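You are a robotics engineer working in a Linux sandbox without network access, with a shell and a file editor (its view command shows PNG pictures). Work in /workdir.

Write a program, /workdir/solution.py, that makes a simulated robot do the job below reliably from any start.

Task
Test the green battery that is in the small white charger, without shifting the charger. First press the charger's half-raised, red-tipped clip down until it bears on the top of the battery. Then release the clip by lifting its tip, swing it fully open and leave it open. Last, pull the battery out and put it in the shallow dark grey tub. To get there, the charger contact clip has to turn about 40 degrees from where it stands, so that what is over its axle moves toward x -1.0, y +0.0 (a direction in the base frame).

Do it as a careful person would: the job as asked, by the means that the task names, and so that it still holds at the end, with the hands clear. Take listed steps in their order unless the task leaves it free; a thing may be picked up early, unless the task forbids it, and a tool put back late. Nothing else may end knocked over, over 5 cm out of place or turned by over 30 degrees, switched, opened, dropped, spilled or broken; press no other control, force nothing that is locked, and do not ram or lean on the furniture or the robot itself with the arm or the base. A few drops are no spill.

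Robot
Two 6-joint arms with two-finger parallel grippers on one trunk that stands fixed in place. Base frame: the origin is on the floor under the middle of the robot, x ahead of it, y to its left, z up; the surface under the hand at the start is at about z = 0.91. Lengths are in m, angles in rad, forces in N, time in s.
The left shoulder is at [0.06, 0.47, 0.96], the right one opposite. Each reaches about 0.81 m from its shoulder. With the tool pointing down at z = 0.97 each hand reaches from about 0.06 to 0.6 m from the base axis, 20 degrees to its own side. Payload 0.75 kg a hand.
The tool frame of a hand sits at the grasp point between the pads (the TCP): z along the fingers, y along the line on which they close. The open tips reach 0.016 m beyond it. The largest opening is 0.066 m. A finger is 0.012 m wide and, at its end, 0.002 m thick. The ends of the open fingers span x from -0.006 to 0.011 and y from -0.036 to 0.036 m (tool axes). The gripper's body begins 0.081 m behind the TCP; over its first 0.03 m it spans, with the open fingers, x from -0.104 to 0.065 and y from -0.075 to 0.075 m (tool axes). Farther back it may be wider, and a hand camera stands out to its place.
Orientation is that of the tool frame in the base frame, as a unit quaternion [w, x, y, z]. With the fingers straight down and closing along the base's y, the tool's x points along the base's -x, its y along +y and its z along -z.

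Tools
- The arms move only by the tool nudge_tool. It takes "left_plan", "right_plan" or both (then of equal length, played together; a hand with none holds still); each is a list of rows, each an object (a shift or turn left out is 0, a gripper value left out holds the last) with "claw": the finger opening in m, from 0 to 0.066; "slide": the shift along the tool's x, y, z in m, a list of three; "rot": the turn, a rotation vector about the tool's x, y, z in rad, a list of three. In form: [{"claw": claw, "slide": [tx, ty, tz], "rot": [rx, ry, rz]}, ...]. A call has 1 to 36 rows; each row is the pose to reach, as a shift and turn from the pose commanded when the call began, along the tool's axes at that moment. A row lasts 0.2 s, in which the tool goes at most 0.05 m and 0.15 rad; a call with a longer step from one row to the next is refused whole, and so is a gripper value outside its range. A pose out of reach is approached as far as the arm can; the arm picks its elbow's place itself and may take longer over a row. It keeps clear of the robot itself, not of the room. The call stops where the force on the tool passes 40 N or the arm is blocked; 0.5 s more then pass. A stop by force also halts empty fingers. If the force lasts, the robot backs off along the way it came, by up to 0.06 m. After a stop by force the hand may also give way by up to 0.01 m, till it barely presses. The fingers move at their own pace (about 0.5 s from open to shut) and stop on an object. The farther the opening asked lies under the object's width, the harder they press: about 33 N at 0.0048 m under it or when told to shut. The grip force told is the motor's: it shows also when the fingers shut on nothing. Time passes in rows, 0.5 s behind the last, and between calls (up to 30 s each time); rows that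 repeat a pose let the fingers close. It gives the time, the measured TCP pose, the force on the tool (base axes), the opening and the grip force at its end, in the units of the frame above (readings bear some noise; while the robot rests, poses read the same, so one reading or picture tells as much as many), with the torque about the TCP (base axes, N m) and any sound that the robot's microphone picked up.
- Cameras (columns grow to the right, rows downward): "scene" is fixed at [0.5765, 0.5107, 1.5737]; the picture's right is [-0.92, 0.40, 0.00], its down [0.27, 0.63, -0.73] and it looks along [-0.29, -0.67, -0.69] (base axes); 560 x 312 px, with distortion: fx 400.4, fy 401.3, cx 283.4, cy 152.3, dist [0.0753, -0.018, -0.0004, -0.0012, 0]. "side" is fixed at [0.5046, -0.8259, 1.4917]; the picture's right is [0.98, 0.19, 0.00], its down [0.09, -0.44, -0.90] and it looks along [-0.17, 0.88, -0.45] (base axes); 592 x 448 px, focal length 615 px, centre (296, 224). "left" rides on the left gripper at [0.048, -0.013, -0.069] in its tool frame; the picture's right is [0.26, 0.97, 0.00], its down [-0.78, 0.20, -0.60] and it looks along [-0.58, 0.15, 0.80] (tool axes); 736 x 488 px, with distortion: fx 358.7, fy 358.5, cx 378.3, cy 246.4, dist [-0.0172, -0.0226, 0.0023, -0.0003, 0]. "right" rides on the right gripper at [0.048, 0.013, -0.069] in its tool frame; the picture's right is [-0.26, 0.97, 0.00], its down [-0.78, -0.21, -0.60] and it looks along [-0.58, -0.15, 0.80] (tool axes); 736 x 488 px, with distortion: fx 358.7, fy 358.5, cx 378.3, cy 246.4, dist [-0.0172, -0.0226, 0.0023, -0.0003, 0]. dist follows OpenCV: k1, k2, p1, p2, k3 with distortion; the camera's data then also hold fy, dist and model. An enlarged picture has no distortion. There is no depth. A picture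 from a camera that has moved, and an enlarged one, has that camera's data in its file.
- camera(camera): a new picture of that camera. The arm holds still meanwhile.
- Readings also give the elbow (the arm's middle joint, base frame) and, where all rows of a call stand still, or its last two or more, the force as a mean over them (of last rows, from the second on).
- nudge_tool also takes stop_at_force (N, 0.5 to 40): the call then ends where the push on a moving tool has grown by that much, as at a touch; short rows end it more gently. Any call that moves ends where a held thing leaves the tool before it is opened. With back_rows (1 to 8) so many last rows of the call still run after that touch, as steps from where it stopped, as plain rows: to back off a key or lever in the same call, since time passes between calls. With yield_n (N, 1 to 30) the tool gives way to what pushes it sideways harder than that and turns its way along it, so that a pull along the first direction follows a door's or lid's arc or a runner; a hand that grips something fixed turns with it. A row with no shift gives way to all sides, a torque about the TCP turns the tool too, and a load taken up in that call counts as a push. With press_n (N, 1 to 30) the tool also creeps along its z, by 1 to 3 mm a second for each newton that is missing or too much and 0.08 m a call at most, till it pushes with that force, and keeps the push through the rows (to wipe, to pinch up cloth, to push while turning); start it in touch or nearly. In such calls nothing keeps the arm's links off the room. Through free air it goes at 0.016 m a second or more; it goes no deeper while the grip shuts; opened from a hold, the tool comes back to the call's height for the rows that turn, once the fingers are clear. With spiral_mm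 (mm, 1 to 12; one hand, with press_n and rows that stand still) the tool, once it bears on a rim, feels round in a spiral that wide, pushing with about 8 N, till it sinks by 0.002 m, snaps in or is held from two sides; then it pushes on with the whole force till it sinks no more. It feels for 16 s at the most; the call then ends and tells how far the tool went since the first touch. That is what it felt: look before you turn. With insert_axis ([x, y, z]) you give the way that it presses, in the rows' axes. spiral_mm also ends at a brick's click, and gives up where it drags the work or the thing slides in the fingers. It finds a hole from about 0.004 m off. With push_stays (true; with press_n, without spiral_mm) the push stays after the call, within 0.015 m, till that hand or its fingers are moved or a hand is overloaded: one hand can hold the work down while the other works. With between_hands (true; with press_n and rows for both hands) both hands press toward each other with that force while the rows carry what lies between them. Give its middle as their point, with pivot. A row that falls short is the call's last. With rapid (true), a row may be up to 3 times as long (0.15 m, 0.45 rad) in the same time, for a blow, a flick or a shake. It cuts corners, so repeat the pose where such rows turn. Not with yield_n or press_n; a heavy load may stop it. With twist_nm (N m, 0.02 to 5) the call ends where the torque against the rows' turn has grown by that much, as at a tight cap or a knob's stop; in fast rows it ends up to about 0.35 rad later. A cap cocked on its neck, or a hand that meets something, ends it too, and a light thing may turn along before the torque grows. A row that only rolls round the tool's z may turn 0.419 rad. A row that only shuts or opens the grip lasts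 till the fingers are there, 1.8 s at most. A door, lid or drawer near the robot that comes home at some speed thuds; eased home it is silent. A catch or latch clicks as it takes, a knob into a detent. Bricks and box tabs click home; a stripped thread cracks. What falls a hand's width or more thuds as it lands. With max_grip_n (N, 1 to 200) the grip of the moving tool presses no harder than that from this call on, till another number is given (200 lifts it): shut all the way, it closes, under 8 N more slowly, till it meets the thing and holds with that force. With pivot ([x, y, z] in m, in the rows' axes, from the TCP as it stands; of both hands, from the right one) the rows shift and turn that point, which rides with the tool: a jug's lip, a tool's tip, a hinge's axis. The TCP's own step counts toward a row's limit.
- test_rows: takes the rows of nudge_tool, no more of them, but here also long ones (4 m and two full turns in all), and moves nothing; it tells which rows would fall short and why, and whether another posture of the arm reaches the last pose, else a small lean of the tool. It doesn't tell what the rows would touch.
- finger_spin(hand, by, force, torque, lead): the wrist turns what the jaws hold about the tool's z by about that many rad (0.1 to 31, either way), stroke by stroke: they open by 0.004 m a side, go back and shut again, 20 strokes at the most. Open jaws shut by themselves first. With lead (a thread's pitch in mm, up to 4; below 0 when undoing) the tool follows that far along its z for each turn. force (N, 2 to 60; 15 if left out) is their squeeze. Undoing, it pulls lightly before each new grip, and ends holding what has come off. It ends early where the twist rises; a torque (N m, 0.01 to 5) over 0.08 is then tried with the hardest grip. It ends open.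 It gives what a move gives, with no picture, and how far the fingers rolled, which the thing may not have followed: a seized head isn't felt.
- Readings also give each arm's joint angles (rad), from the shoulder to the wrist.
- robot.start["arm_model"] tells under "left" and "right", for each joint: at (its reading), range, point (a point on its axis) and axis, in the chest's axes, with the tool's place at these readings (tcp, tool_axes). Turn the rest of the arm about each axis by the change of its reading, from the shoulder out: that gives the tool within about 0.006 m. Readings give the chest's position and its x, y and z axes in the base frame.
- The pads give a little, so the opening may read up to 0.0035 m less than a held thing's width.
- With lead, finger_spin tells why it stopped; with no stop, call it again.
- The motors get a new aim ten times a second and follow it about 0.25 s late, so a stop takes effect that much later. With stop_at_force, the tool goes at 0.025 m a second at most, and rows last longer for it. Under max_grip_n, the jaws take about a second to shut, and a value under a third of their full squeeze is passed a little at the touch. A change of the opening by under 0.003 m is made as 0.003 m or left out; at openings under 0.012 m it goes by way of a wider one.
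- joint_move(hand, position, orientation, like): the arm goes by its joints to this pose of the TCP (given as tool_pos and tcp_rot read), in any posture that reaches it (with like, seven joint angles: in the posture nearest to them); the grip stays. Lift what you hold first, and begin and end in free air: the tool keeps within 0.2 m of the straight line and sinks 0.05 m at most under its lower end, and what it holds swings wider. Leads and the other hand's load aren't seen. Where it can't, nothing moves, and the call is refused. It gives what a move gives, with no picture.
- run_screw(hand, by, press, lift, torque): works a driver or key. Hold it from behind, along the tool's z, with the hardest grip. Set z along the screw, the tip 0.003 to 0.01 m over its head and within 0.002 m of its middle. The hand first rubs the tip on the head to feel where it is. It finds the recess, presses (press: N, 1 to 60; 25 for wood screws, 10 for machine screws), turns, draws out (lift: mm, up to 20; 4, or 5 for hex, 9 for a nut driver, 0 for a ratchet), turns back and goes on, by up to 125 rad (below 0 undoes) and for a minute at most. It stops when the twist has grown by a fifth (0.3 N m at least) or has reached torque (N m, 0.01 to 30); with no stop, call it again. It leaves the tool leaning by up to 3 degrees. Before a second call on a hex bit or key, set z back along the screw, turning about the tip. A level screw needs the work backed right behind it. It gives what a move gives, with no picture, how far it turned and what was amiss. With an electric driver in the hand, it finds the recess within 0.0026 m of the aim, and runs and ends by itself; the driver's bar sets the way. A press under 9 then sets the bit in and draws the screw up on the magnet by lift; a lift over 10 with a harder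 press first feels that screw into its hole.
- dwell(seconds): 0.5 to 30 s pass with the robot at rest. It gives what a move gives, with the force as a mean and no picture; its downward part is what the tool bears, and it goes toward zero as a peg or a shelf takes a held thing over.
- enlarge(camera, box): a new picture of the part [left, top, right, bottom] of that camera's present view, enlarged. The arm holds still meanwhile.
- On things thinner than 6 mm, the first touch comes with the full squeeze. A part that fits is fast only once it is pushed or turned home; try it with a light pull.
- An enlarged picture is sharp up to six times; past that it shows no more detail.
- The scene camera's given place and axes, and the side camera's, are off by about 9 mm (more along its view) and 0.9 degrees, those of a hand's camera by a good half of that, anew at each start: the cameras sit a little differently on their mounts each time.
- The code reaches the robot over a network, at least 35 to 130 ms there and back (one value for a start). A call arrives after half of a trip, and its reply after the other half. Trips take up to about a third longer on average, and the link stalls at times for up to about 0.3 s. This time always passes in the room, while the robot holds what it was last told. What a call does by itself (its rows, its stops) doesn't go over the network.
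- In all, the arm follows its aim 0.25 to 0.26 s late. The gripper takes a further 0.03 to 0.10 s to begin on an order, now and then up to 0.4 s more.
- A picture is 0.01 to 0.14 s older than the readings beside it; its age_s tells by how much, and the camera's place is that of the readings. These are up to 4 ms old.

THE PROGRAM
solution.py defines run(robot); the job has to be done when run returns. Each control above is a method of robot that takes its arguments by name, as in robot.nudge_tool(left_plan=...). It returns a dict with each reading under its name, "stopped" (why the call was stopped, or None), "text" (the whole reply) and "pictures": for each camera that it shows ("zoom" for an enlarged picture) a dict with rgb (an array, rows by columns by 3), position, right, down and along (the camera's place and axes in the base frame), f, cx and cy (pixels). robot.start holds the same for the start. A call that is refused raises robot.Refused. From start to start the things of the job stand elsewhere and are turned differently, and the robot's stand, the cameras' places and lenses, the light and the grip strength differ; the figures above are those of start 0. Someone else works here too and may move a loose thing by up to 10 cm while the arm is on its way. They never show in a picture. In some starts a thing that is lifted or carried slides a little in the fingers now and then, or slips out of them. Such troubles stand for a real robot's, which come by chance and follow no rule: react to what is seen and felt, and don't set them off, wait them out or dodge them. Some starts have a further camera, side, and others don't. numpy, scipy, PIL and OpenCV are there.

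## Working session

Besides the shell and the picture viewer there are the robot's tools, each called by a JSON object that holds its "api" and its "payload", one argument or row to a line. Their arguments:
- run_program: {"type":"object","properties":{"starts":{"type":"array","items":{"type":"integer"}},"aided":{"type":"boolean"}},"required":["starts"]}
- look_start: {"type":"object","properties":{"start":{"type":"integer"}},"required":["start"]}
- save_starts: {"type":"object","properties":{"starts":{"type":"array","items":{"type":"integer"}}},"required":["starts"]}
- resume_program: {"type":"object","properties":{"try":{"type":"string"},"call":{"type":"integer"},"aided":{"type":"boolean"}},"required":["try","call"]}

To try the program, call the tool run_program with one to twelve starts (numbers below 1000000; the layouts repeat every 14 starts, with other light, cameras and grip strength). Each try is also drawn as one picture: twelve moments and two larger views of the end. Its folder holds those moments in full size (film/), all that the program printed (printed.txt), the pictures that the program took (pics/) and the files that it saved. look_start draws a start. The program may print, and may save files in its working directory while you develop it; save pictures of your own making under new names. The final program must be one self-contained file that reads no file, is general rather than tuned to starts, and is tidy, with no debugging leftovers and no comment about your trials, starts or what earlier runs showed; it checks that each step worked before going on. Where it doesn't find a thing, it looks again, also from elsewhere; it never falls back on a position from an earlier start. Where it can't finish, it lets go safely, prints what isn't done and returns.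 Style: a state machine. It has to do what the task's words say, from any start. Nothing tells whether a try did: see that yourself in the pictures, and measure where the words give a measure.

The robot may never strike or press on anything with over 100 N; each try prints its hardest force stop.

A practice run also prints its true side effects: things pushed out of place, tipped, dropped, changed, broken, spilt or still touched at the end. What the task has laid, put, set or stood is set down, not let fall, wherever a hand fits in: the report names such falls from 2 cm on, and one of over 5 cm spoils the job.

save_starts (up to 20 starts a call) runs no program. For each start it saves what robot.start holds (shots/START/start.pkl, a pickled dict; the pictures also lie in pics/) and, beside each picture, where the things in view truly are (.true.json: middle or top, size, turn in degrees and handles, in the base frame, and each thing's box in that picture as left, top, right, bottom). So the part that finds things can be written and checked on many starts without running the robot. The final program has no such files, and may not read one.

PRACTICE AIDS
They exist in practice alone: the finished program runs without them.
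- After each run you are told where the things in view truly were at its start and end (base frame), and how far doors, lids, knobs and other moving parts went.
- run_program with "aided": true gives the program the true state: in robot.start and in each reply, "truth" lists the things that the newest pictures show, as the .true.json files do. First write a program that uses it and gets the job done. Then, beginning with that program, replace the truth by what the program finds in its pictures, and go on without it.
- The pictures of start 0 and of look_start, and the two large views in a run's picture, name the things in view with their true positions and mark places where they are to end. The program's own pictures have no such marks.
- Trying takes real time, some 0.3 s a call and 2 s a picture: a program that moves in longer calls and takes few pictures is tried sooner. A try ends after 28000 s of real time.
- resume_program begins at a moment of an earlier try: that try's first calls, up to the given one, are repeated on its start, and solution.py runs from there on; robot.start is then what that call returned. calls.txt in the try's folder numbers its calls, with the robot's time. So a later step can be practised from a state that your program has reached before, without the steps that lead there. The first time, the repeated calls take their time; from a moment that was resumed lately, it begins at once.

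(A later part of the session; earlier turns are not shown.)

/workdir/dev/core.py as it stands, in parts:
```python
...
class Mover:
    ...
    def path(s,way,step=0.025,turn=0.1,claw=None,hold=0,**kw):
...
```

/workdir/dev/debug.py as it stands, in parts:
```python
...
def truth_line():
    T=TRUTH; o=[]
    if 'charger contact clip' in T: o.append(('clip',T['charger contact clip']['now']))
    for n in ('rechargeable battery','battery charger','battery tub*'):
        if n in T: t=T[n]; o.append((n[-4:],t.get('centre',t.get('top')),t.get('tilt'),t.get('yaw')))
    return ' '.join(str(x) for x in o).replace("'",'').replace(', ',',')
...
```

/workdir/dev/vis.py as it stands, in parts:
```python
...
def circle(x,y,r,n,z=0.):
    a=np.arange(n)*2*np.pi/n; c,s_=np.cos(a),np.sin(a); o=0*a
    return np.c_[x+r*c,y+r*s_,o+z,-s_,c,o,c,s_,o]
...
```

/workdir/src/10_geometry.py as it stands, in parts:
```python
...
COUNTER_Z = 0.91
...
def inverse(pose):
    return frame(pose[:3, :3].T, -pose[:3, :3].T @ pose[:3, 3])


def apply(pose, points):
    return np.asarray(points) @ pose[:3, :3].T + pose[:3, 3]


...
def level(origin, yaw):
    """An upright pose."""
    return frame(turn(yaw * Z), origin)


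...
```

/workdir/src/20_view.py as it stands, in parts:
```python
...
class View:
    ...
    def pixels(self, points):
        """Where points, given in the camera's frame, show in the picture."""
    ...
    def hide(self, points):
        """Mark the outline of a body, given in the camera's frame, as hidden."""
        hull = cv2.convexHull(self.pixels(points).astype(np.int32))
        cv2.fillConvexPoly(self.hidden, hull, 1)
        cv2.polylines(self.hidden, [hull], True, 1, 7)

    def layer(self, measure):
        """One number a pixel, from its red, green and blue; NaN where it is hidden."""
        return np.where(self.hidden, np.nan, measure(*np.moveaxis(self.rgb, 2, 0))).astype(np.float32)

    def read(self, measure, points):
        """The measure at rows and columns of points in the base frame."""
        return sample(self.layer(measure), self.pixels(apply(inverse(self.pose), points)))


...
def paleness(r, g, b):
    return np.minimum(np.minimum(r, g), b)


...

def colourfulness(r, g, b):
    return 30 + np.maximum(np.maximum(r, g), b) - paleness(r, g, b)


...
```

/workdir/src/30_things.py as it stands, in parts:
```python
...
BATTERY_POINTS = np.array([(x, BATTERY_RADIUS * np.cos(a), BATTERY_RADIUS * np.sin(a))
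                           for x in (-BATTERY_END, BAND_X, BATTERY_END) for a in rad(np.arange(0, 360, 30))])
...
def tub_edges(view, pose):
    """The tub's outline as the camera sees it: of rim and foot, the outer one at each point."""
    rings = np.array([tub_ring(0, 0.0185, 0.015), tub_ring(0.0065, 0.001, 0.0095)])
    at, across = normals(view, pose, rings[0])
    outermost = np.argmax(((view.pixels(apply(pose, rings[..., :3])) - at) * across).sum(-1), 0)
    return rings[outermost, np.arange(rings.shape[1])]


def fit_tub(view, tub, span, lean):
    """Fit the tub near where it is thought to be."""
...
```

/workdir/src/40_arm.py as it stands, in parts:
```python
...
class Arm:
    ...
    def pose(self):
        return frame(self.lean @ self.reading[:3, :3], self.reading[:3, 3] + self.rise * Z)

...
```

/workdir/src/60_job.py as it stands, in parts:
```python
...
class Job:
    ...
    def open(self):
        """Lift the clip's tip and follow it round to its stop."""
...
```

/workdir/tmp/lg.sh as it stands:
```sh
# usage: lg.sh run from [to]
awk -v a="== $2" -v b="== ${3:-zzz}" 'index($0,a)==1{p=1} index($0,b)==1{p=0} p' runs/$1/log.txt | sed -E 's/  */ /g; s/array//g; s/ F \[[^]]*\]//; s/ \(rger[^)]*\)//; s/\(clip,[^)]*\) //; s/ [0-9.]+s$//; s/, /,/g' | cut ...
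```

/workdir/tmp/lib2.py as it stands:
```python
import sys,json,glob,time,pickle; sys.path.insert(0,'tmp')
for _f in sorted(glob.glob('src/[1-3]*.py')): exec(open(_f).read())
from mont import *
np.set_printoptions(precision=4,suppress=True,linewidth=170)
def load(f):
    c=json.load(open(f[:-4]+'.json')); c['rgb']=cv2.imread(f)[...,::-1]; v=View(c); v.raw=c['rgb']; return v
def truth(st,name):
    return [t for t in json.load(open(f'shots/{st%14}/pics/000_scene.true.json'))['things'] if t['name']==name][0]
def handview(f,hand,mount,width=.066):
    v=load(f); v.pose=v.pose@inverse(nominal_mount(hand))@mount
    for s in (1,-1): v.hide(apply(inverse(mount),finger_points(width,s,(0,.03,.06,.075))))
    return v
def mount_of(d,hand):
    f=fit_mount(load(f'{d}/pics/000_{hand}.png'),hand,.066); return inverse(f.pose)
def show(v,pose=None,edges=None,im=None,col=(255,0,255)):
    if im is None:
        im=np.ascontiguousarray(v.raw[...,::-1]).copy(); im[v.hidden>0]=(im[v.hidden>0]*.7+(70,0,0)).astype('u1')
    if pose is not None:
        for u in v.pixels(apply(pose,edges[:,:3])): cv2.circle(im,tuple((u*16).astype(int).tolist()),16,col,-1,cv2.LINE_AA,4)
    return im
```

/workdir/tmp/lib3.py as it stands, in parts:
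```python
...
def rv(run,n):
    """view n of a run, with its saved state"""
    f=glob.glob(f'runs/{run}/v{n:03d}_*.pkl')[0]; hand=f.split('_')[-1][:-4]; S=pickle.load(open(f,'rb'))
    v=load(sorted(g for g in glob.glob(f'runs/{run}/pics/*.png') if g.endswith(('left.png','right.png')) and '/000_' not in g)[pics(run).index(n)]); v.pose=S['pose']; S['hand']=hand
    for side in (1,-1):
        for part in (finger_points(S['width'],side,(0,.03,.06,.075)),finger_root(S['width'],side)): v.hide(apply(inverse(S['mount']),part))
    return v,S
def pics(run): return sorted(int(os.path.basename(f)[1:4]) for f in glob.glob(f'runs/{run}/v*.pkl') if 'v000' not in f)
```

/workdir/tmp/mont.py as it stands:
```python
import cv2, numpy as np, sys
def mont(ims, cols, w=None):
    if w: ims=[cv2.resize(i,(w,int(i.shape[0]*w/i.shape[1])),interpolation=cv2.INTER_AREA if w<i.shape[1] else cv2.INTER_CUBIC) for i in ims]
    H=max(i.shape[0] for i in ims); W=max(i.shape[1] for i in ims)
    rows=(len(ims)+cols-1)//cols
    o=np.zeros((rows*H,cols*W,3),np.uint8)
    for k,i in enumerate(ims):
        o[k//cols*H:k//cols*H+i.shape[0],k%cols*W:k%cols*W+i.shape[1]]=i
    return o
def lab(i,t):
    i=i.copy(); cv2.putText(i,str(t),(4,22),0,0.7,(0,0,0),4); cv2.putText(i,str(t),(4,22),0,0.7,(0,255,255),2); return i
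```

```bash
cd /workdir; sh tmp/lg.sh 015_start9 relay | head -120
```

```text
== relay left 57.0
 pic 35 scene (tery,[0.481,0.11,0.983],1,90.0) (tub*,[0.512,-0.154,0.914],None,-105.0)
 pic 36 side (tery,[0.481,0.11,0.983],1,90.0) (tub*,[0.512,-0.154,0.914],None,-105.0)
 plan (([ 0.406,-0.012,0.926]),'z',([ 0.09,-0.44,-0.89]),'x',([ 0.19,-0.87,0.45]),'lift',3.3,'cost',3.3,'open',0.021,'str',0.88)
 l t 66.7 24 to [0.456 0.018 1.005] err [ 2. -0.3 -0.8] w 0.0126 
 pic 38 left (tery,[0.462,-0.001,0.998],83,-168.0) (tub*,[0.512,-0.154,0.914],None,-105.0)
 find_held (([13.9,0. ,14.9]),38.8,'')
 plan (([ 0.406,-0.011,0.926]),'z',([ 0.11,-0.5 ,-0.86]),'x',([ 0.18,-0.84,0.51]),'lift',3.3,'cost',-0.3,'open',0.021,'str',0.86)
 l t 69.1 6 to [ 0.406 -0.011 0.956] err [-0.6 0.1 -0.3] w 0.0126 
 pic 40 left (tery,[0.409,-0.03,0.951],87,-169.0) (tub*,[0.512,-0.154,0.914],None,-105.0)
 find_held (([13.9,0. ,14.9]),38.8,'')
 plan (([ 0.406,-0.011,0.926]),'z',([ 0.11,-0.5 ,-0.86]),'x',([ 0.18,-0.84,0.51]),'lift',3.3,'cost',-0.8,'open',0.021,'str',0.86)
 l t 70.6 1 to [ 0.406 -0.011 0.956] err [ 0.8 1.4 -0.8] w 0.0126 
 l t 72.8 6 to [ 0.406 -0.011 0.938] err [ 1. 1.2 -0.1] w 0.0126 
 lower 0.012 [11.9,9.6,6.9,2.4,1.2,-0.9,-1.0,-1.0] xy [ 1.1 -0.8]
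 pic 50 left (tery,[0.411,-0.031,0.921],87,-168.0) (tub*,[0.512,-0.154,0.914],None,-105.0)
 grip 0.021 0.0206 0.0
 l t 83.7 6 to [ 0.406 -0.011 0.956] err [1.1 1.3 0.1] w 0.0206 
 grip 0.066 0.066 0.0
== pick left 85.1
 l t 92.1 23 to [0.28 0.35 1.16] err [-1.1 1.1 1.5] w 0.066 
 plan (([ 0.411,-0.036,0.925]),'z',([-0.11,0.53,-0.84]),'x',([-0.17,0.82,0.54]),'lift',2.4,'cost',9.5,'open',0.032,'str',0.85)
 r t 96.9 19 to [ 0.42 -0.076 1. ] err [-1. -0.7 -1.5] w 0.066 
 pic 56 right (tery,[0.408,-0.032,0.917],90,-168.0) (tub*,[0.512,-0.154,0.914],None,-105.0)
 find_battery [((1.0,0.97),([ 0.412,-0.026,0.911]),0.07)]
 plan (([ 0.413,-0.032,0.926]),'z',([-0.07,0.42,-0.91]),'x',([-0.15,0.89,0.42]),'lift',2.4,'cost',6.7,'open',0.032,'str',0.88)
 r t 99.0 5 to [ 0.413 -0.032 0.952] err [-0. 0.7 -2.6] w 0.066 
 pic 58 right (tery,[0.408,-0.032,0.917],90,-168.0) (tub*,[0.512,-0.154,0.914],None,-105.0)
 find_battery [((1.0,0.88),([ 0.409,-0.026,0.92 ]),0.07)]
 plan (([ 0.41 ,-0.032,0.926]),'z',([-0.07,0.42,-0.91]),'x',([-0.15,0.89,0.42]),'lift',2.4,'cost',5.7,'open',0.032,'str',0.87)
 r t 100.3 1 to [ 0.41 -0.032 0.954] err [-0.5 -0.8 1.3] w 0.066 
 grip 0.032 0.032 0.1
 r t 104.1 7 to [ 0.41 -0.032 0.936] err [ 0.5 0.6 -1.4] w 0.032 
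 lower 0.012 [10.6,7.6,3.5,2.1,1.9,1.8,1.9] xy [0.2 0.2]
 grip 0.0 0.012 33.3
 r t 113.4 5 to [ 0.41 -0.032 0.954] err [1. 1.3 0.6] w 0.012 
== carry right 113.4
 pic 70 scene (tery,[0.41,-0.03,0.945],90,-168.0) (tub*,[0.512,-0.154,0.914],None,-105.0)
 pic 71 side (tery,[0.41,-0.03,0.945],90,-168.0) (tub*,[0.512,-0.154,0.914],None,-105.0)
 find_tub [((1.0,0.8),([ 0.515,-0.141,0.907]))]
 find_tub [((1.0,0.98),([ 0.519,-0.154,0.905]))]
 plan (([ 0.519,-0.162,0.93 ]),'z',([ 0.11,0.41,-0.91]),'x',([0.24,0.87,0.42]),'lift',0.0,'cost',-2.8,'open',0.021,'str',0.85)
 r t 117.4 10 to [ 0.564 -0.204 1.008] err [-0.8 -0.1 -0.9] w 0.012 
 pic 73 right (tery,[0.565,-0.201,0.998],90,168.0) (tub*,[0.512,-0.154,0.914],None,-105.0)
 find_held (([ 1.6,0. ,10.1]),-155.0,'same')
 track_tub None
 find_tub []
 r t 120.2 7 to [ 0.459 -0.155 1.105] err [-1.6 -1.5 -1.1] w 0.012 
 pic 75 right (tery,[0.46,-0.158,1.091],105,-168.0) (tub*,[0.512,-0.154,0.914],None,-105.0)
 find_held (([ 1.6,0. ,10.1]),-155.0,'same')
 find_tub [((0.66,1.0),([ 0.519,-0.149,0.919]))]
== carry right 120.2
 pic 76 scene (tery,[0.459,-0.158,1.091],105,-168.0) (tub*,[0.512,-0.154,0.914],None,-105.0)
 pic 77 side (tery,[0.459,-0.158,1.091],105,-168.0) (tub*,[0.512,-0.154,0.914],None,-105.0)
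 find_tub [((1.0,0.97),([ 0.517,-0.141,0.906]))]
 find_tub [((1.0,0.98),([ 0.518,-0.151,0.899]))]
 plan (([ 0.52 ,-0.155,0.93 ]),'z',([ 0.13,0.4 ,-0.91]),'x',([0.27,0.86,0.42]),'lift',0.0,'cost',-2.6,'open',0.021,'str',0.85)
 r t 123.9 7 to [ 0.564 -0.199 1.008] err [-0.3 0.9 -1.9] w 0.012 
 pic 79 right (tery,[0.565,-0.195,0.997],90,165.0) (tub*,[0.512,-0.154,0.914],None,-105.0)
 find_held (([ 1.6,0. ,10.1]),-155.0,'same')
 track_tub None
 find_tub []
 r t 126.7 7 to [ 0.464 -0.226 1.126] err [-0.7 -1.5 1. ] w 0.012 
 pic 81 right (tery,[0.466,-0.223,1.117],83,169.0) (tub*,[0.512,-0.154,0.914],None,-105.0)
 find_held (([ 1.6,0. ,10.1]),-155.0,'same')
 find_tub [((0.62,1.0),([ 0.521,-0.155,0.915]))]
== carry right 126.7
 pic 82 scene (tery,[0.466,-0.223,1.117],83,169.0) (tub*,[0.512,-0.154,0.914],None,-105.0)
 pic 83 side (tery,[0.466,-0.223,1.117],83,169.0) (tub*,[0.512,-0.154,0.914],None,-105.0)
 find_tub [((1.0,0.97),([ 0.517,-0.138,0.909]))]
 find_tub [((1.0,0.94),([ 0.518,-0.151,0.899]))]
 plan (([ 0.52 ,-0.159,0.93 ]),'z',([ 0.13,0.4 ,-0.91]),'x',([0.28,0.86,0.42]),'lift',0.0,'cost',-3.1,'open',0.021,'str',0.85)
 r t 130.5 7 to [ 0.563 -0.204 1.008] err [ 2.2 -1. -0.2] w 0.012 
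 pic 85 right (tery,[0.567,-0.202,0.999],90,165.0) (tub*,[0.512,-0.154,0.914],None,-105.0)
 find_held (([ 1.6,0. ,10.1]),-155.0,'same')
 track_tub None
 find_tub []
 r t 133.3 7 to [ 0.464 -0.23 1.126] err [0.3 1.9 0.2] w 0.012 
 pic 87 right (tery,[0.466,-0.223,1.116],82,169.0) (tub*,[0.512,-0.154,0.914],None,-105.0)
 find_held (([ 1.6,0. ,10.1]),-155.0,'same')
 find_tub [((0.62,1.0),([ 0.521,-0.155,0.915]))]
== carry right 133.3
 pic 88 scene (tery,[0.466,-0.223,1.116],82,169.0) (tub*,[0.512,-0.154,0.914],None,-105.0)
 pic 89 side (tery,[0.466,-0.223,1.116],82,169.0) (tub*,[0.512,-0.154,0.914],None,-105.0)
 find_tub [((1.0,0.94),([ 0.517,-0.14 ,0.907]))]
 find_tub [((1.0,0.97),([ 0.518,-0.151,0.899]))]
 plan (([ 0.52 ,-0.159,0.93 ]),'z',([ 0.13,0.4 ,-0.91]),'x',([0.28,0.86,0.42]),'lift',0.0,'cost',-3.1,'open',0.021,'str',0.85)
 r t 137.2 7 to [ 0.563 -0.204 1.008] err [ 0.7 0.5 -0.8] w 0.012 
 pic 91 right (tery,[0.565,-0.201,0.998],91,165.0) (tub*,[0.512,-0.154,0.914],None,-105.0)
 find_held (([ 1.6,0. ,10.1]),-155.0,'same')
 track_tub None
 find_tub []
 r t 140.0 7 to [ 0.464 -0.23 1.126] err [-0.5 -0.4 0.6] w 0.012 
 pic 93 right (tery,[0.465,-0.226,1.117],82,169.0) (tub*,[0.512,-0.154,0.914],None,-105.0)
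 find_held (([ 1.6,0. ,10.1]),-155.0,'same')
 find_tub [((0.64,1.0),([ 0.521,-0.155,0.915]))]
== carry right 140.0
 pic 94 scene (tery,[0.465,-0.226,1.117],82,169.0) (tub*,[0.512,-0.154,0.914],None,-105.0)
 pic 95 side (tery,[0.465,-0.226,1.117],82,169.0) (tub*,[0.512,-0.154,0.914],None,-105.0)
 find_tub [((1.0,0.95),([ 0.516,-0.142,0.906]))]
 find_tub [((1.0,0.92),([ 0.517,-0.151,0.899]))]
 plan (([ 0.52,-0.16,0.93]),'z',([ 0.13,0.4 ,-0.91]),'x',([0.28,0.86,0.42]),'lift',0.0,'cost',-3.1,'open',0.021,'str',0.85)
 r t 144.0 7 to [ 0.563 -0.204 1.008] err [ 2.2 -0.9 0.5] w 0.012 
 pic 97 right (tery,[0.566,-0.202,0.999],91,165.0) (tub*,[0.512,-0.154,0.914],None,-105.0)
 find_held (([ 1.6,0. ,10.1]),-155.0,'same')
 track_tub None
 find_tub []
 r t 146.8 7 to [ 0.463 -0.23 1.126] err [-0.1 0. -1.4] w 0.012 
 pic 99 right (tery,[0.465,-0.226,1.115],82,169.0) (tub*,[0.512,-0.154,0.914],None,-105.0)
 find_held (([ 1.6,0. ,10.1]),-155.0,'same')
 find_tub [((0.67,1.0),([ 0.521,-0.155,0.915]))]
== withdraw right 146.8
 r t 159.6 53 to [ 0.414 -0.151 0.954] err [-0.7 -0.4 0.2] w 0.012 
 r t 162.0 7 to [ 0.414 -0.151 0.936] err [-1.1 0.9 -0.2] w 0.012 
 lower 0.012 [11.8,8.7,7.1,7.1,7.1] xy [0.6 1.7]
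 pic 107 right (tery,[0.423,-0.159,0.918],92,103.0) (tub*,[0.512,-0.154,0.914],None,-105.0)
 grip 0.021 0.021 0.8
 r t 169.2 4 to [ 0.414 -0.151 0.954] err [-1.3 1.2 1.5] w 0.0208 
 grip 0.066 0.066 0.0
 r t 178.0 32 to [ 0.28 -0.35 1.158] err [-0.4 0.2 2.8] w 0.066 
```

```bash
cd /workdir; cat tmp/v.py tmp/lib3.py; python3 tmp/v.py 015_start9 58 73 75 79
```

```text
import sys; sys.path.insert(0,'tmp')
from lib3 import *
run=sys.argv[1]; ns=[int(a) for a in sys.argv[2:]] or pics(run)
cv2.imwrite('tmp/a.png',mont([lab(show(rv(run,n)[0]),n) for n in ns],3 if len(ns)<10 else 4,500 if len(ns)<10 else 380))
import sys,os; sys.path.insert(0,'tmp')
from lib2 import *
for _f in sorted(glob.glob('src/[4-6]*.py')): exec(open(_f).read())
def rv(run,n):
    """view n of a run, with its saved state"""
    f=glob.glob(f'runs/{run}/v{n:03d}_*.pkl')[0]; hand=f.split('_')[-1][:-4]; S=pickle.load(open(f,'rb'))
    v=load(sorted(g for g in glob.glob(f'runs/{run}/pics/*.png') if g.endswith(('left.png','right.png')) and '/000_' not in g)[pics(run).index(n)]); v.pose=S['pose']; S['hand']=hand
    for side in (1,-1):
        for part in (finger_points(S['width'],side,(0,.03,.06,.075)),finger_root(S['width'],side)): v.hide(apply(inverse(S['mount']),part))
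    return v,S
def pics(run): return sorted(int(os.path.basename(f)[1:4]) for f in glob.glob(f'runs/{run}/v*.pkl') if 'v000' not in f)
```

View /workdir/tmp/a.png

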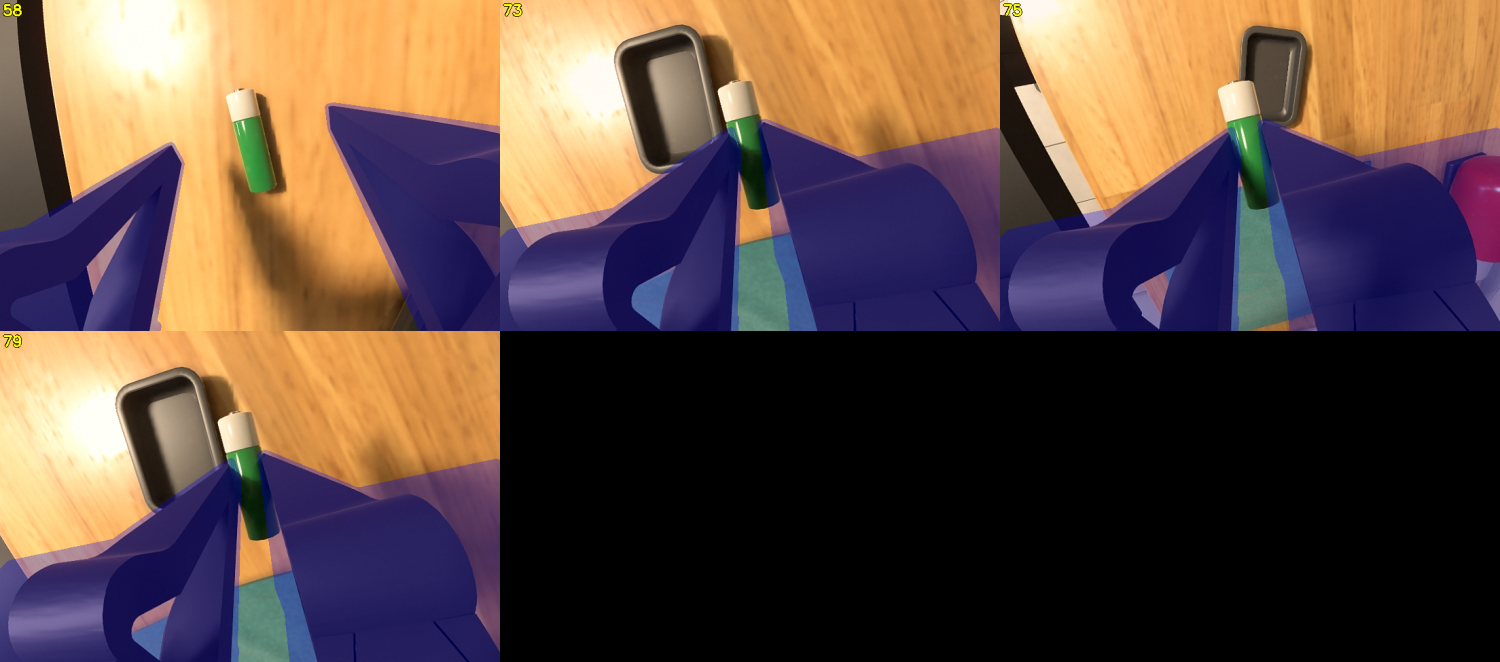

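```bash
cd /workdir; cat tmp/lib2.py; cat > tmp/t9.py <<'E'
import sys; sys.path.insert(0,'tmp')
from lib3 import *
ims=[]
for n in (73,79):
    v,S=rv('015_start9',n)
    v.hide(apply(inverse(S['mount'])@S['grasp'],BATTERY_POINTS))
    f=fit_tub(v,S['tub'],.014,.03); print(f.in_view,f.agree,(v.pose@f.pose)[:3,3],(v.pose@f.pose)[2,2],S['tub'][:3,3])
    im=show(v)
    for P,c in ((inverse(v.pose)@S['tub'],(0,255,0)),(f.pose,(0,0,255))):
        for p in v.pixels(apply(P,tub_edges(v,P)[:,:3])): cv2.circle(im,tuple(int(x) for x in p),1,c,-1)
    ims.append(im); L=np.nan_to_num(v.layer(colourfulness)); ims.append(cv2.cvtColor(np.clip(L*1.5,0,255).astype(np.uint8),cv2.COLOR_GRAY2BGR))
cv2.imwrite('tmp/a.png',mont(ims,2,736))
E
python3 tmp/t9.py
```

```text
import sys,json,glob,time,pickle; sys.path.insert(0,'tmp')
for _f in sorted(glob.glob('src/[1-3]*.py')): exec(open(_f).read())
from mont import *
np.set_printoptions(precision=4,suppress=True,linewidth=170)
def load(f):
    c=json.load(open(f[:-4]+'.json')); c['rgb']=cv2.imread(f)[...,::-1]; v=View(c); v.raw=c['rgb']; return v
def truth(st,name):
    return [t for t in json.load(open(f'shots/{st%14}/pics/000_scene.true.json'))['things'] if t['name']==name][0]
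def handview(f,hand,mount,width=.066):
    v=load(f); v.pose=v.pose@inverse(nominal_mount(hand))@mount
    for s in (1,-1): v.hide(apply(inverse(mount),finger_points(width,s,(0,.03,.06,.075))))
    return v
def mount_of(d,hand):
    f=fit_mount(load(f'{d}/pics/000_{hand}.png'),hand,.066); return inverse(f.pose)
def show(v,pose=None,edges=None,im=None,col=(255,0,255)):
    if im is None:
        im=np.ascontiguousarray(v.raw[...,::-1]).copy(); im[v.hidden>0]=(im[v.hidden>0]*.7+(70,0,0)).astype('u1')
    if pose is not None:
        for u in v.pixels(apply(pose,edges[:,:3])): cv2.circle(im,tuple((u*16).astype(int).tolist()),16,col,-1,cv2.LINE_AA,4)
    return im
0.65625 0.47619047619047616 [ 0.5151 -0.1445  0.9002] 0.9990943826017786 [ 0.5203 -0.1563  0.91  ]
0.609375 0.5384615384615384 [ 0.5167 -0.1491  0.9095] 0.9999269333239745 [ 0.5218 -0.1495  0.91  ]
```

View /workdir/tmp/a.png

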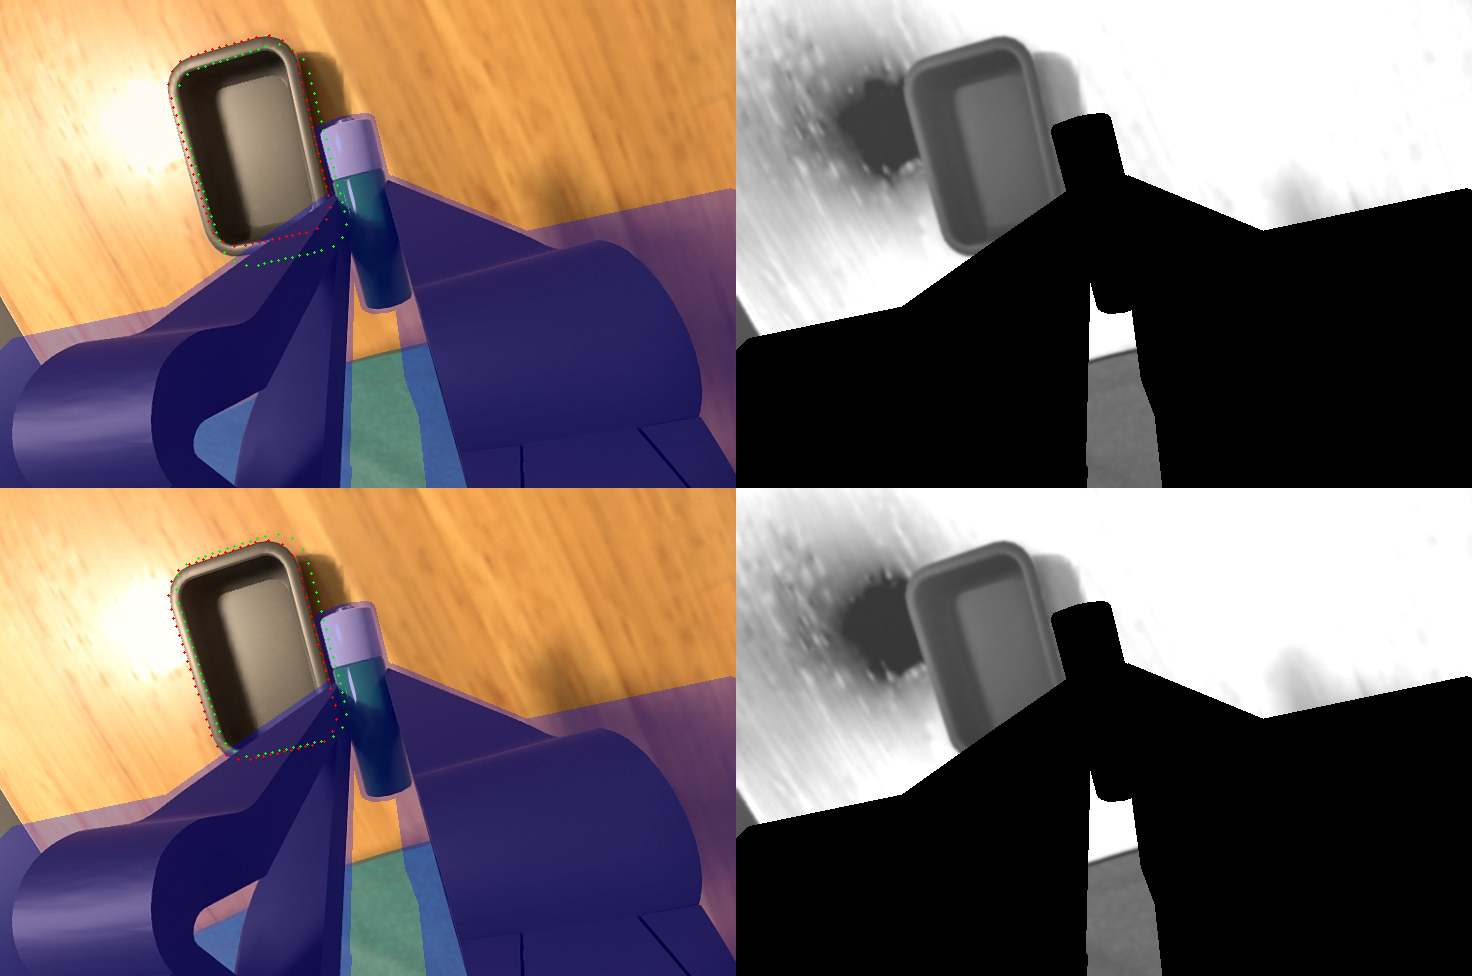

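```bash
cd /workdir; sh tmp/lg.sh 015_start8 carry | head -70; sh tmp/lg.sh 014_start2 survey approach | head -40
```

```text
== carry left 55.9
 pic 33 scene (tery,[0.481,0.111,0.985],0,89.0) (tub*,[0.462,-0.019,0.914],None,-20.0)
 pic 34 side (tery,[0.481,0.111,0.985],0,89.0) (tub*,[0.462,-0.019,0.914],None,-20.0)
 find_tub [((1.0,0.95),([ 0.461,-0.009,0.885]))]
 find_tub [((1.0,0.73),([ 0.453,-0.021,0.913]))]
 plan (([ 0.45 ,-0.018,0.93 ]),'z',([ 0.54,-0.18,-0.82]),'x',([ 0.78,-0.26,0.57]),'lift',4.5,'cost',6.2,'open',0.021,'str',0.9)
 l t 65.4 35 to [0.438 0.044 1.002] err [-0.6 0.5 -0.2] w 0.0125 
 pic 37 left (tery,[0.453,0.027,0.999],89,-107.0) (tub*,[0.462,-0.019,0.914],None,-20.0)
 find_held (([14.5,0. ,19.3]),47.0,'')
 track_tub None
 find_tub []
 l t 67.9 6 to [0.42 0.06 1.127] err [ 1. 1.3 -0.6] w 0.0125 
 pic 39 left (tery,[0.437,0.042,1.123],89,-121.0) (tub*,[0.462,-0.019,0.914],None,-20.0)
 find_held (([14.5,0. ,19.3]),47.0,'')
 find_tub []
 pic 40 scene (tery,[0.437,0.042,1.123],89,-121.0) (tub*,[0.462,-0.019,0.914],None,-20.0)
 pic 41 side (tery,[0.437,0.042,1.123],89,-121.0) (tub*,[0.462,-0.019,0.914],None,-20.0)
 find_tub [((1.0,0.98),([ 0.46 ,-0.007,0.881]))]
 find_tub [((1.0,0.98),([ 0.453,-0.02 ,0.913]))]
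== carry left 67.9
 pic 42 scene (tery,[0.437,0.042,1.124],89,-121.0) (tub*,[0.462,-0.019,0.914],None,-20.0)
 pic 43 side (tery,[0.437,0.042,1.124],89,-121.0) (tub*,[0.462,-0.019,0.914],None,-20.0)
 find_tub [((1.0,0.97),([ 0.46 ,-0.007,0.882]))]
 find_tub [((1.0,0.98),([ 0.453,-0.02 ,0.913]))]
 plan (([ 0.445,-0.016,0.931]),'z',([ 0.6 ,-0.2 ,-0.78]),'x',([ 0.74,-0.25,0.63]),'lift',3.6,'cost',1.1,'open',0.021,'str',0.88)
 l t 72.6 6 to [0.432 0.046 0.998] err [-0.4 0.2 -0.3] w 0.0125 
 pic 45 left (tery,[0.447,0.027,0.997],93,-108.0) (tub*,[0.462,-0.019,0.914],None,-20.0)
 find_held (([15.2,0. ,20.1]),47.0,'')
 track_tub (0.47,1.0)
 located [ 0.4682 -0.0091 0.91 ] yaw 159.2 rise 7.6 lean [ 0.3 -3.6 -5.7]
 plan (([ 0.445,-0. ,0.931]),'z',([ 0.59,-0.22,-0.78]),'x',([ 0.73,-0.28,0.63]),'lift',3.5,'cost',-0.2,'open',0.021,'str',0.86)
 l t 74.8 5 to [ 0.445 -0. 0.953] err [-0.8 0.3 -1.2] w 0.0125 
 pic 47 left (tery,[0.459,-0.02,0.951],92,-110.0) (tub*,[0.462,-0.019,0.914],None,-20.0)
 find_held (([15.2,0. ,20.1]),47.0,'')
 track_tub (0.69,1.0)
 located [ 0.4691 -0.0071 0.91 ] yaw 159.2 rise 6.6 lean [ 0.3 -3.3 -5.7]
 plan (([0.446,0.002,0.931]),'z',([ 0.59,-0.22,-0.78]),'x',([ 0.73,-0.28,0.63]),'lift',3.5,'cost',-0.6,'open',0.021,'str',0.85)
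 l t 76.2 1 to [0.446 0.002 0.954] err [ 0.7 -0.6 1.5] w 0.0125 
 l t 78.8 8 to [0.446 0.002 0.933] err [ 0.9 -0.5 0.8] w 0.0125 
 lower 0.009 [9.8,6.4,2.8,0.8,-0.6,-0.6,-0.6] xy [ 2.5 -1.1]
 pic 56 left (tery,[0.462,-0.021,0.923],93,-110.0) (tub*,[0.462,-0.019,0.914],None,-20.0)
 grip 0.021 0.0205 0.2
 l t 88.1 6 to [0.446 0.002 0.954] err [ 1.5 -0.6 1.4] w 0.0205 
 grip 0.066 0.0661 0.2
== check left 89.6
 l t 91.6 5 to [0.417 0.009 0.999] err [-0.1 -0.5 2. ] w 0.0661 
 pic 61 left (tery,[0.462,-0.016,0.921],90,-110.0) (tub*,[0.462,-0.019,0.914],None,-20.0)
 track_tub (1.0,1.0)
 located [ 0.4666 -0.0093 0.91 ] yaw 158.9 rise 7.0 lean [ 0.2 -3.4 -5.7]
 find_battery [((1.0,0.57),([ 0.464,-0.006,0.929]),-0.02)]
== withdraw left 91.6
 l t 100.7 37 to [0.28 0.35 1.159] err [-0.4 0.5 2.7] w 0.0661 
== survey left 0.0
 find_charger None
 find_charger (1.0,0.78)
 find_charger (1.0,0.88)
 find_charger None
 find_tub [((1.0,0.7),([ 0.404,-0.176,0.909]))]
 find_tub []
 find_tub []
 find_tub []
 pic 1 scene (tery,[0.538,0.11,0.955],0,90.0) (tub*,[0.408,-0.194,0.914],None,18.0)
 pic 2 side (tery,[0.538,0.11,0.955],0,90.0) (tub*,[0.408,-0.194,0.914],None,18.0)
 find_tub [((1.0,0.72),([ 0.404,-0.176,0.91 ]))]
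 find_tub []
 l t 6.9 10 to [0.354 0.176 1.086] err [-0.4 1.8 3.6] w 0.066 
 pic 5 left (tery,[0.538,0.11,0.955],0,90.0) (tub*,[0.408,-0.194,0.914],None,18.0)
 find_tub []
 l t 10.0 9 to [0.28 0.35 1.16] err [0.6 0.3 2.2] w 0.066 
 r t 14.3 13 to [ 0.354 -0.176 1.086] err [ 0. -1.1 1.6] w 0.066 
 pic 9 right (tery,[0.538,0.11,0.955],0,90.0) (tub*,[0.408,-0.194,0.914],None,18.0)
 find_tub [((0.72,1.0),([ 0.412,-0.195,0.912]))]
```

```bash
cd /workdir; python3 tmp/v.py 015_start8 37 39 45 47 56 61
```

```text
(no output)
```

View /workdir/tmp/a.png

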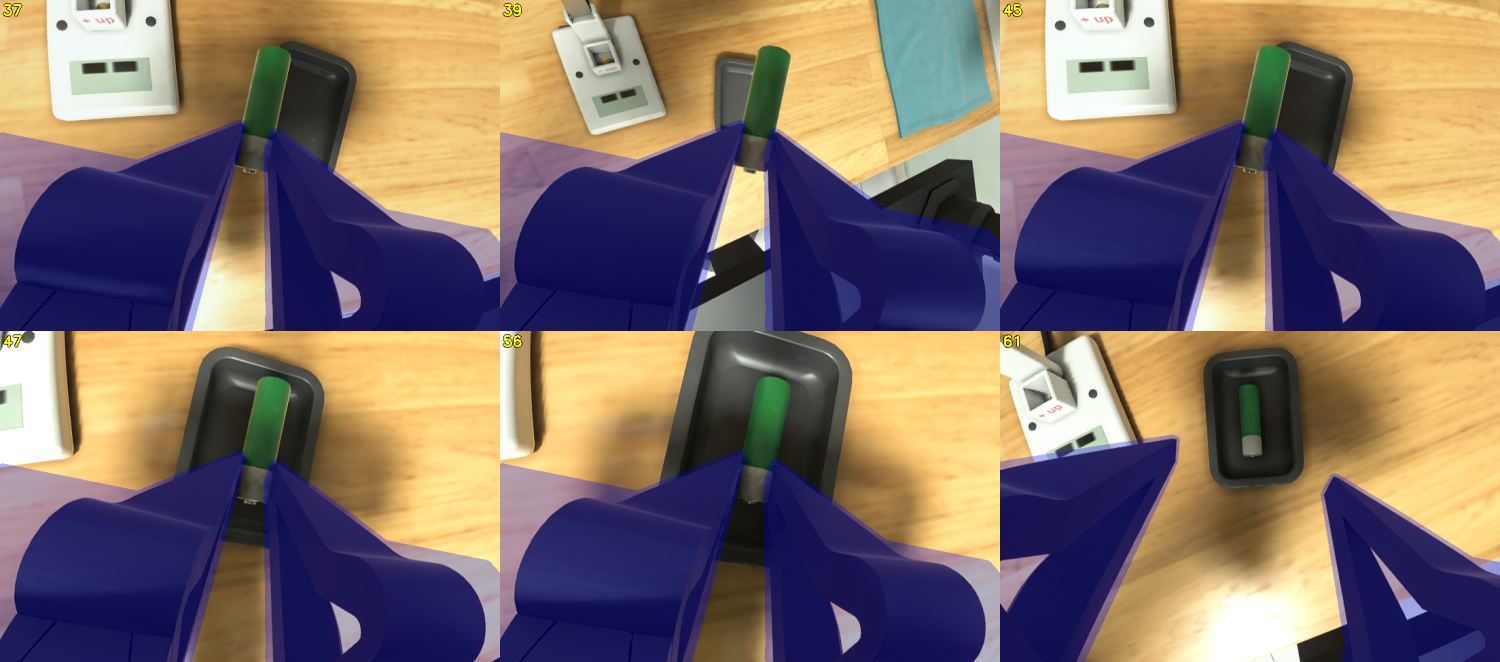

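```bash
cd /workdir; nproc; cat > tmp/r1.py <<'E'
import sys; sys.path.insert(0,'tmp')
from lib3 import *
from multiprocessing import Pool
cv2.setNumThreads(1)
old=colourfulness
def new(r,g,b): return 30+np.maximum(np.maximum(r,g),b)-np.minimum(paleness(r,g,b),140)
def job(a):
    global colourfulness
    run,n=a
    v,S=rv(run,n); T=S['truth'].get('battery tub*')
    if T is None or S['tub'] is None: return None
    tub=level((*T['top'][:2],COUNTER_Z),rad(T['yaw']))
    if norm(v.pose[:3,3]-tub[:3,3])>.36: return None
    px=v.pixels(apply(inverse(v.pose),tub[:3,3][None]))[0]
    if not(120<px[0]<620 and 20<px[1]<330): return None
    if S['grasp'] is not None: v.hide(apply(inverse(S['mount'])@S['grasp'],BATTERY_POINTS))
    o=[]
    for m in (old,new):
        colourfulness=m
        for span in (.014,.03):
            t=time.time(); f=fit_tub(v,S['tub'],span,.03); P=v.pose@f.pose
            o.append((round(f.in_view,2),round(f.agree,2),(1e3*(P[:3,3]-tub[:3,3])).round(0),round(time.time()-t,1)))
    return run,n,o
if __name__=='__main__':
    runs=sorted(os.path.basename(r) for r in glob.glob('runs/01[3-9]_*')+glob.glob('runs/02*'))
    A=[(r,n) for r in runs for n in pics(r)]
    R=[r for r in Pool(4).map(job,A) if r]
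    pickle.dump(R,open('tmp/r1.pkl','wb'))
    print(len(R), [np.mean([r[2][k][1]>.65 for r in R]).round(3) for k in range(4)],[np.mean([r[2][k][1] for r in R]).round(3) for k in range(4)],[np.mean([r[2][k][3] for r in R]).round(1) for k in range(4)])
    for run,n,o in R:
        if min(x[1] for x in o)<.8 or max(norm(x[2]-o[0][2]) for x in o)>5: print(run,n,*[f'{x[0]}/{x[1]}{x[2].astype(int)}'.replace('  ',' ') for x in o])
E
time python3 tmp/r1.py
```

```text
2
87 [np.float64(0.782), np.float64(0.931), np.float64(0.782), np.float64(0.931)] [np.float64(0.859), np.float64(0.923), np.float64(0.859), np.float64(0.923)] [np.float64(0.1), np.float64(0.6), np.float64(0.1), np.float64(0.6)]
013_start0 56 0.59/0.21[-14 -4 13] 0.5/0.97[-14  0 23] 0.59/0.21[-14 -4 13] 0.5/0.97[-14  0 23]
013_start0 78 0.69/0.45[-16  0 17] 0.45/1.0[ 8 -6 19] 0.69/0.45[-16  0 17] 0.45/1.0[ 8 -6 19]
013_start0 80 0.52/0.45[ 1 -7 9] 0.48/0.94[ 3 -13  6] 0.52/0.45[ 1 -7 9] 0.48/0.94[ 3 -13  6]
013_start0 86 0.52/0.45[13 -7 10] 0.38/0.67[ 7 -3 22] 0.52/0.45[13 -7 10] 0.38/0.67[ 7 -3 22]
013_start0 88 0.47/0.47[ 1 -7 9] 0.48/1.0[ 3 -12  5] 0.47/0.47[ 1 -7 9] 0.48/1.0[ 3 -12  5]
013_start0 94 0.52/0.39[-16  2 19] 0.36/0.83[ 9 -4 20] 0.52/0.39[-16  2 19] 0.36/0.83[ 9 -4 20]
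013_start0 96 0.47/0.53[ 0 -6 10] 0.47/1.0[ 3 -12  5] 0.47/0.53[ 0 -6 10] 0.47/1.0[ 3 -12  5]
013_start0 102 0.56/0.33[-15  1 18] 0.34/0.95[ 8 -5 20] 0.56/0.33[-15  1 18] 0.34/0.95[ 8 -5 20]
013_start0 104 0.42/0.56[ 1 -6 10] 0.44/0.96[ 3 -12  5] 0.42/0.56[ 1 -6 10] 0.44/0.96[ 3 -12  5]
013_start0 110 0.56/0.44[-12  0 18] 0.39/1.0[ 9 -6 20] 0.56/0.44[-12  0 18] 0.39/1.0[ 9 -6 20]
013_start0 112 0.42/0.56[ 1 -5 10] 0.45/0.86[ 1 -13  7] 0.42/0.56[ 1 -5 10] 0.45/0.86[ 1 -13  7]
013_start1 33 0.69/0.59[12 13 23] 0.75/0.92[-2 7 0] 0.69/0.59[12 13 23] 0.75/0.92[-2 7 0]
014_start3 76 0.41/1.0[-3 2 0] 0.41/0.88[ 2 16 0] 0.41/1.0[-3 2 0] 0.41/0.88[ 2 16 0]
014_start5 32 0.52/0.97[0 6 7] 0.67/0.67[ 9 -14 -7] 0.52/0.97[0 6 7] 0.67/0.67[ 9 -14 -7]
014_start7 32 0.91/0.76[ -4 -3 -10] 0.91/0.76[ -4 -3 -10] 0.91/0.76[ -4 -3 -10] 0.91/0.76[ -4 -3 -10]
015_start12 36 0.58/0.65[ 2 17 12] 0.67/0.7[-2 0 3] 0.58/0.65[ 2 17 12] 0.67/0.7[-2 0 3]
015_start13 19 0.67/0.72[ 3 -13 -12] 0.61/0.95[-11 16  2] 0.67/0.72[ 3 -13 -12] 0.61/0.95[-11 16  2]
015_start21 37 0.53/0.76[-3 -3 -7] 0.81/0.46[ -9 -6 -16] 0.53/0.76[-3 -3 -7] 0.81/0.46[ -9 -6 -16]
015_start21 49 0.31/1.0[-3 0 0] 0.33/1.0[-6 5 0] 0.31/1.0[-3 0 0] 0.33/1.0[-6 5 0]
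015_start4 76 0.61/0.72[3 4 3] 0.61/0.72[3 4 3] 0.61/0.72[3 4 3] 0.61/0.72[3 4 3]
015_start8 37 0.53/0.5[ 12  3 -21] 0.48/1.0[ 4 12 -8] 0.53/0.5[ 12  3 -21] 0.48/1.0[ 4 12 -8]
015_start8 39 0.42/1.0[ -5  9 -15] 0.44/1.0[ -3  6 -23] 0.42/1.0[ -5  9 -15] 0.44/1.0[ -3  6 -23]
015_start9 73 0.66/0.48[ 3 10 -10] 0.66/0.48[ 3  9 -10] 0.66/0.48[ 3 10 -10] 0.66/0.48[ 3  9 -10]
015_start9 79 0.61/0.54[5 5 0] 0.61/0.56[ 5 5 -1] 0.61/0.54[5 5 0] 0.61/0.56[ 5 5 -1]
015_start9 85 0.75/0.5[ 5 5 -1] 0.77/0.37[ 3  9 -10] 0.75/0.5[ 5 5 -1] 0.77/0.37[ 3  9 -10]
015_start9 91 0.75/0.38[ 3 9 -9] 0.75/0.33[ 3  9 -10] 0.75/0.38[ 3 9 -9] 0.75/0.33[ 3  9 -10]
015_start9 97 0.75/0.52[ 5 5 -1] 0.77/0.51[ 5 6 -1] 0.75/0.52[ 5 5 -1] 0.77/0.51[ 5 6 -1]
real	0m37.415s
user	1m5.904s
sys	0m2.924s
```

```bash
cd /workdir; sed -i 's/        colourfulness=m/        import lib2; lib2.colourfulness=m/; s/Pool(4)/Pool(2)/' tmp/r1.py; python3 tmp/r1.py | grep -v 013_start0
```

```text
87 [np.float64(0.782), np.float64(0.931), np.float64(0.828), np.float64(0.977)] [np.float64(0.859), np.float64(0.923), np.float64(0.881), np.float64(0.946)] [np.float64(0.0), np.float64(0.3), np.float64(0.0), np.float64(0.3)]
013_start1 33 0.69/0.59[12 13 23] 0.75/0.92[-2 7 0] 0.69/0.66[12 13 23] 0.75/0.98[-2 7 0]
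014_start3 76 0.41/1.0[-3 2 0] 0.41/0.88[ 2 16 0] 0.41/1.0[-3 2 0] 0.41/0.88[ 2 16 0]
014_start5 32 0.52/0.97[0 6 7] 0.67/0.67[ 9 -14 -7] 0.52/0.97[0 6 7] 0.67/0.67[ 9 -14 -7]
014_start7 32 0.91/0.76[ -4 -3 -10] 0.91/0.76[ -4 -3 -10] 0.91/1.0[-4 -3 -9] 0.91/1.0[-4 -3 -9]
014_start7 45 0.86/0.8[-1 -3 0] 0.86/0.8[-1 -3 0] 0.86/0.91[-3 -5 -5] 0.86/1.0[-1 -2 0]
015_start12 36 0.58/0.65[ 2 17 12] 0.67/0.7[-2 0 3] 0.58/0.65[ 3 17 13] 0.67/0.67[-1 0 5]
015_start13 19 0.67/0.72[ 3 -13 -12] 0.61/0.95[-11 16  2] 0.67/0.72[ 3 -13 -12] 0.61/0.95[-11 16  2]
015_start21 37 0.53/0.76[-3 -3 -7] 0.81/0.46[ -9 -6 -16] 0.56/0.81[ -3 -7 -10] 0.8/0.82[-10 -6 -18]
015_start21 49 0.31/1.0[-3 0 0] 0.33/1.0[-6 5 0] 0.33/0.95[-7 6 0] 0.33/0.95[-4 0 0]
015_start4 76 0.61/0.72[3 4 3] 0.61/0.72[3 4 3] 0.64/0.9[ 1 5 -5] 0.81/0.81[ -5 14 -21]
015_start8 37 0.53/0.5[ 12  3 -21] 0.48/1.0[ 4 12 -8] 0.53/0.5[ 12  3 -21] 0.48/1.0[ 4 12 -8]
015_start8 39 0.42/1.0[ -5  9 -15] 0.44/1.0[ -3  6 -23] 0.42/1.0[ -5  9 -15] 0.44/1.0[ -3  6 -23]
015_start9 73 0.66/0.48[ 3 10 -10] 0.66/0.48[ 3  9 -10] 0.7/0.8[5 5 0] 0.72/0.7[ 3  9 -10]
015_start9 79 0.61/0.54[5 5 0] 0.61/0.56[ 5 5 -1] 0.59/0.89[5 5 0] 0.62/0.68[ 3 10 -10]
015_start9 85 0.75/0.5[ 5 5 -1] 0.77/0.37[ 3  9 -10] 0.78/0.62[ 3  9 -10] 0.78/0.62[ 3  9 -10]
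015_start9 91 0.75/0.38[ 3 9 -9] 0.75/0.33[ 3  9 -10] 0.75/0.67[ 3 10 -10] 0.75/0.69[ 3 10 -10]
015_start9 97 0.75/0.52[ 5 5 -1] 0.77/0.51[ 5 6 -1] 0.78/0.62[ 4 10 -9] 0.78/0.62[ 4 10 -9]
```

```bash
cd /workdir; python3 - <<'E'
import re
p='src/20_view.py'; s=open(p).read()
s=s.replace('''def colourfulness(r, g, b):
    return 30 + np.maximum(np.maximum(r, g), b) - paleness(r, g, b)''','''def colourfulness(r, g, b):
    """Low on grey, higher on what is coloured or glares."""
    return 30 + np.maximum(np.maximum(r, g), b) - np.minimum(paleness(r, g, b), 140)''')
open(p,'w').write(s)
E
sed -i 's/for n in (73,79)/for n in (73,85)/' tmp/t9.py; sed -i 's/ims.append(im); L=np.nan_to_num(v.layer(colourfulness)); ims.append(cv2.cvtColor(np.clip(L\*1.5,0,255).astype(np.uint8),cv2.COLOR_GRAY2BGR))/ims.append(im[:300,100:420]); L=np.nan_to_num(v.layer(colourfulness)); ims.append(cv2.cvtColor(np.clip(L*1.2,0,255).astype(np.uint8),cv2.COLOR_GRAY2BGR)[:300,100:420])/; s/mont(ims,2,736)/mont(ims,2,600)/' tmp/t9.py; python3 tmp/t9.py
```

```text
0.703125 0.8 [ 0.517  -0.1492  0.9096] 0.9997177817677112 [ 0.5203 -0.1563  0.91  ]
0.78125 0.62 [ 0.5154 -0.1446  0.9004] 0.9999075025714134 [ 0.5217 -0.1536  0.91  ]
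```

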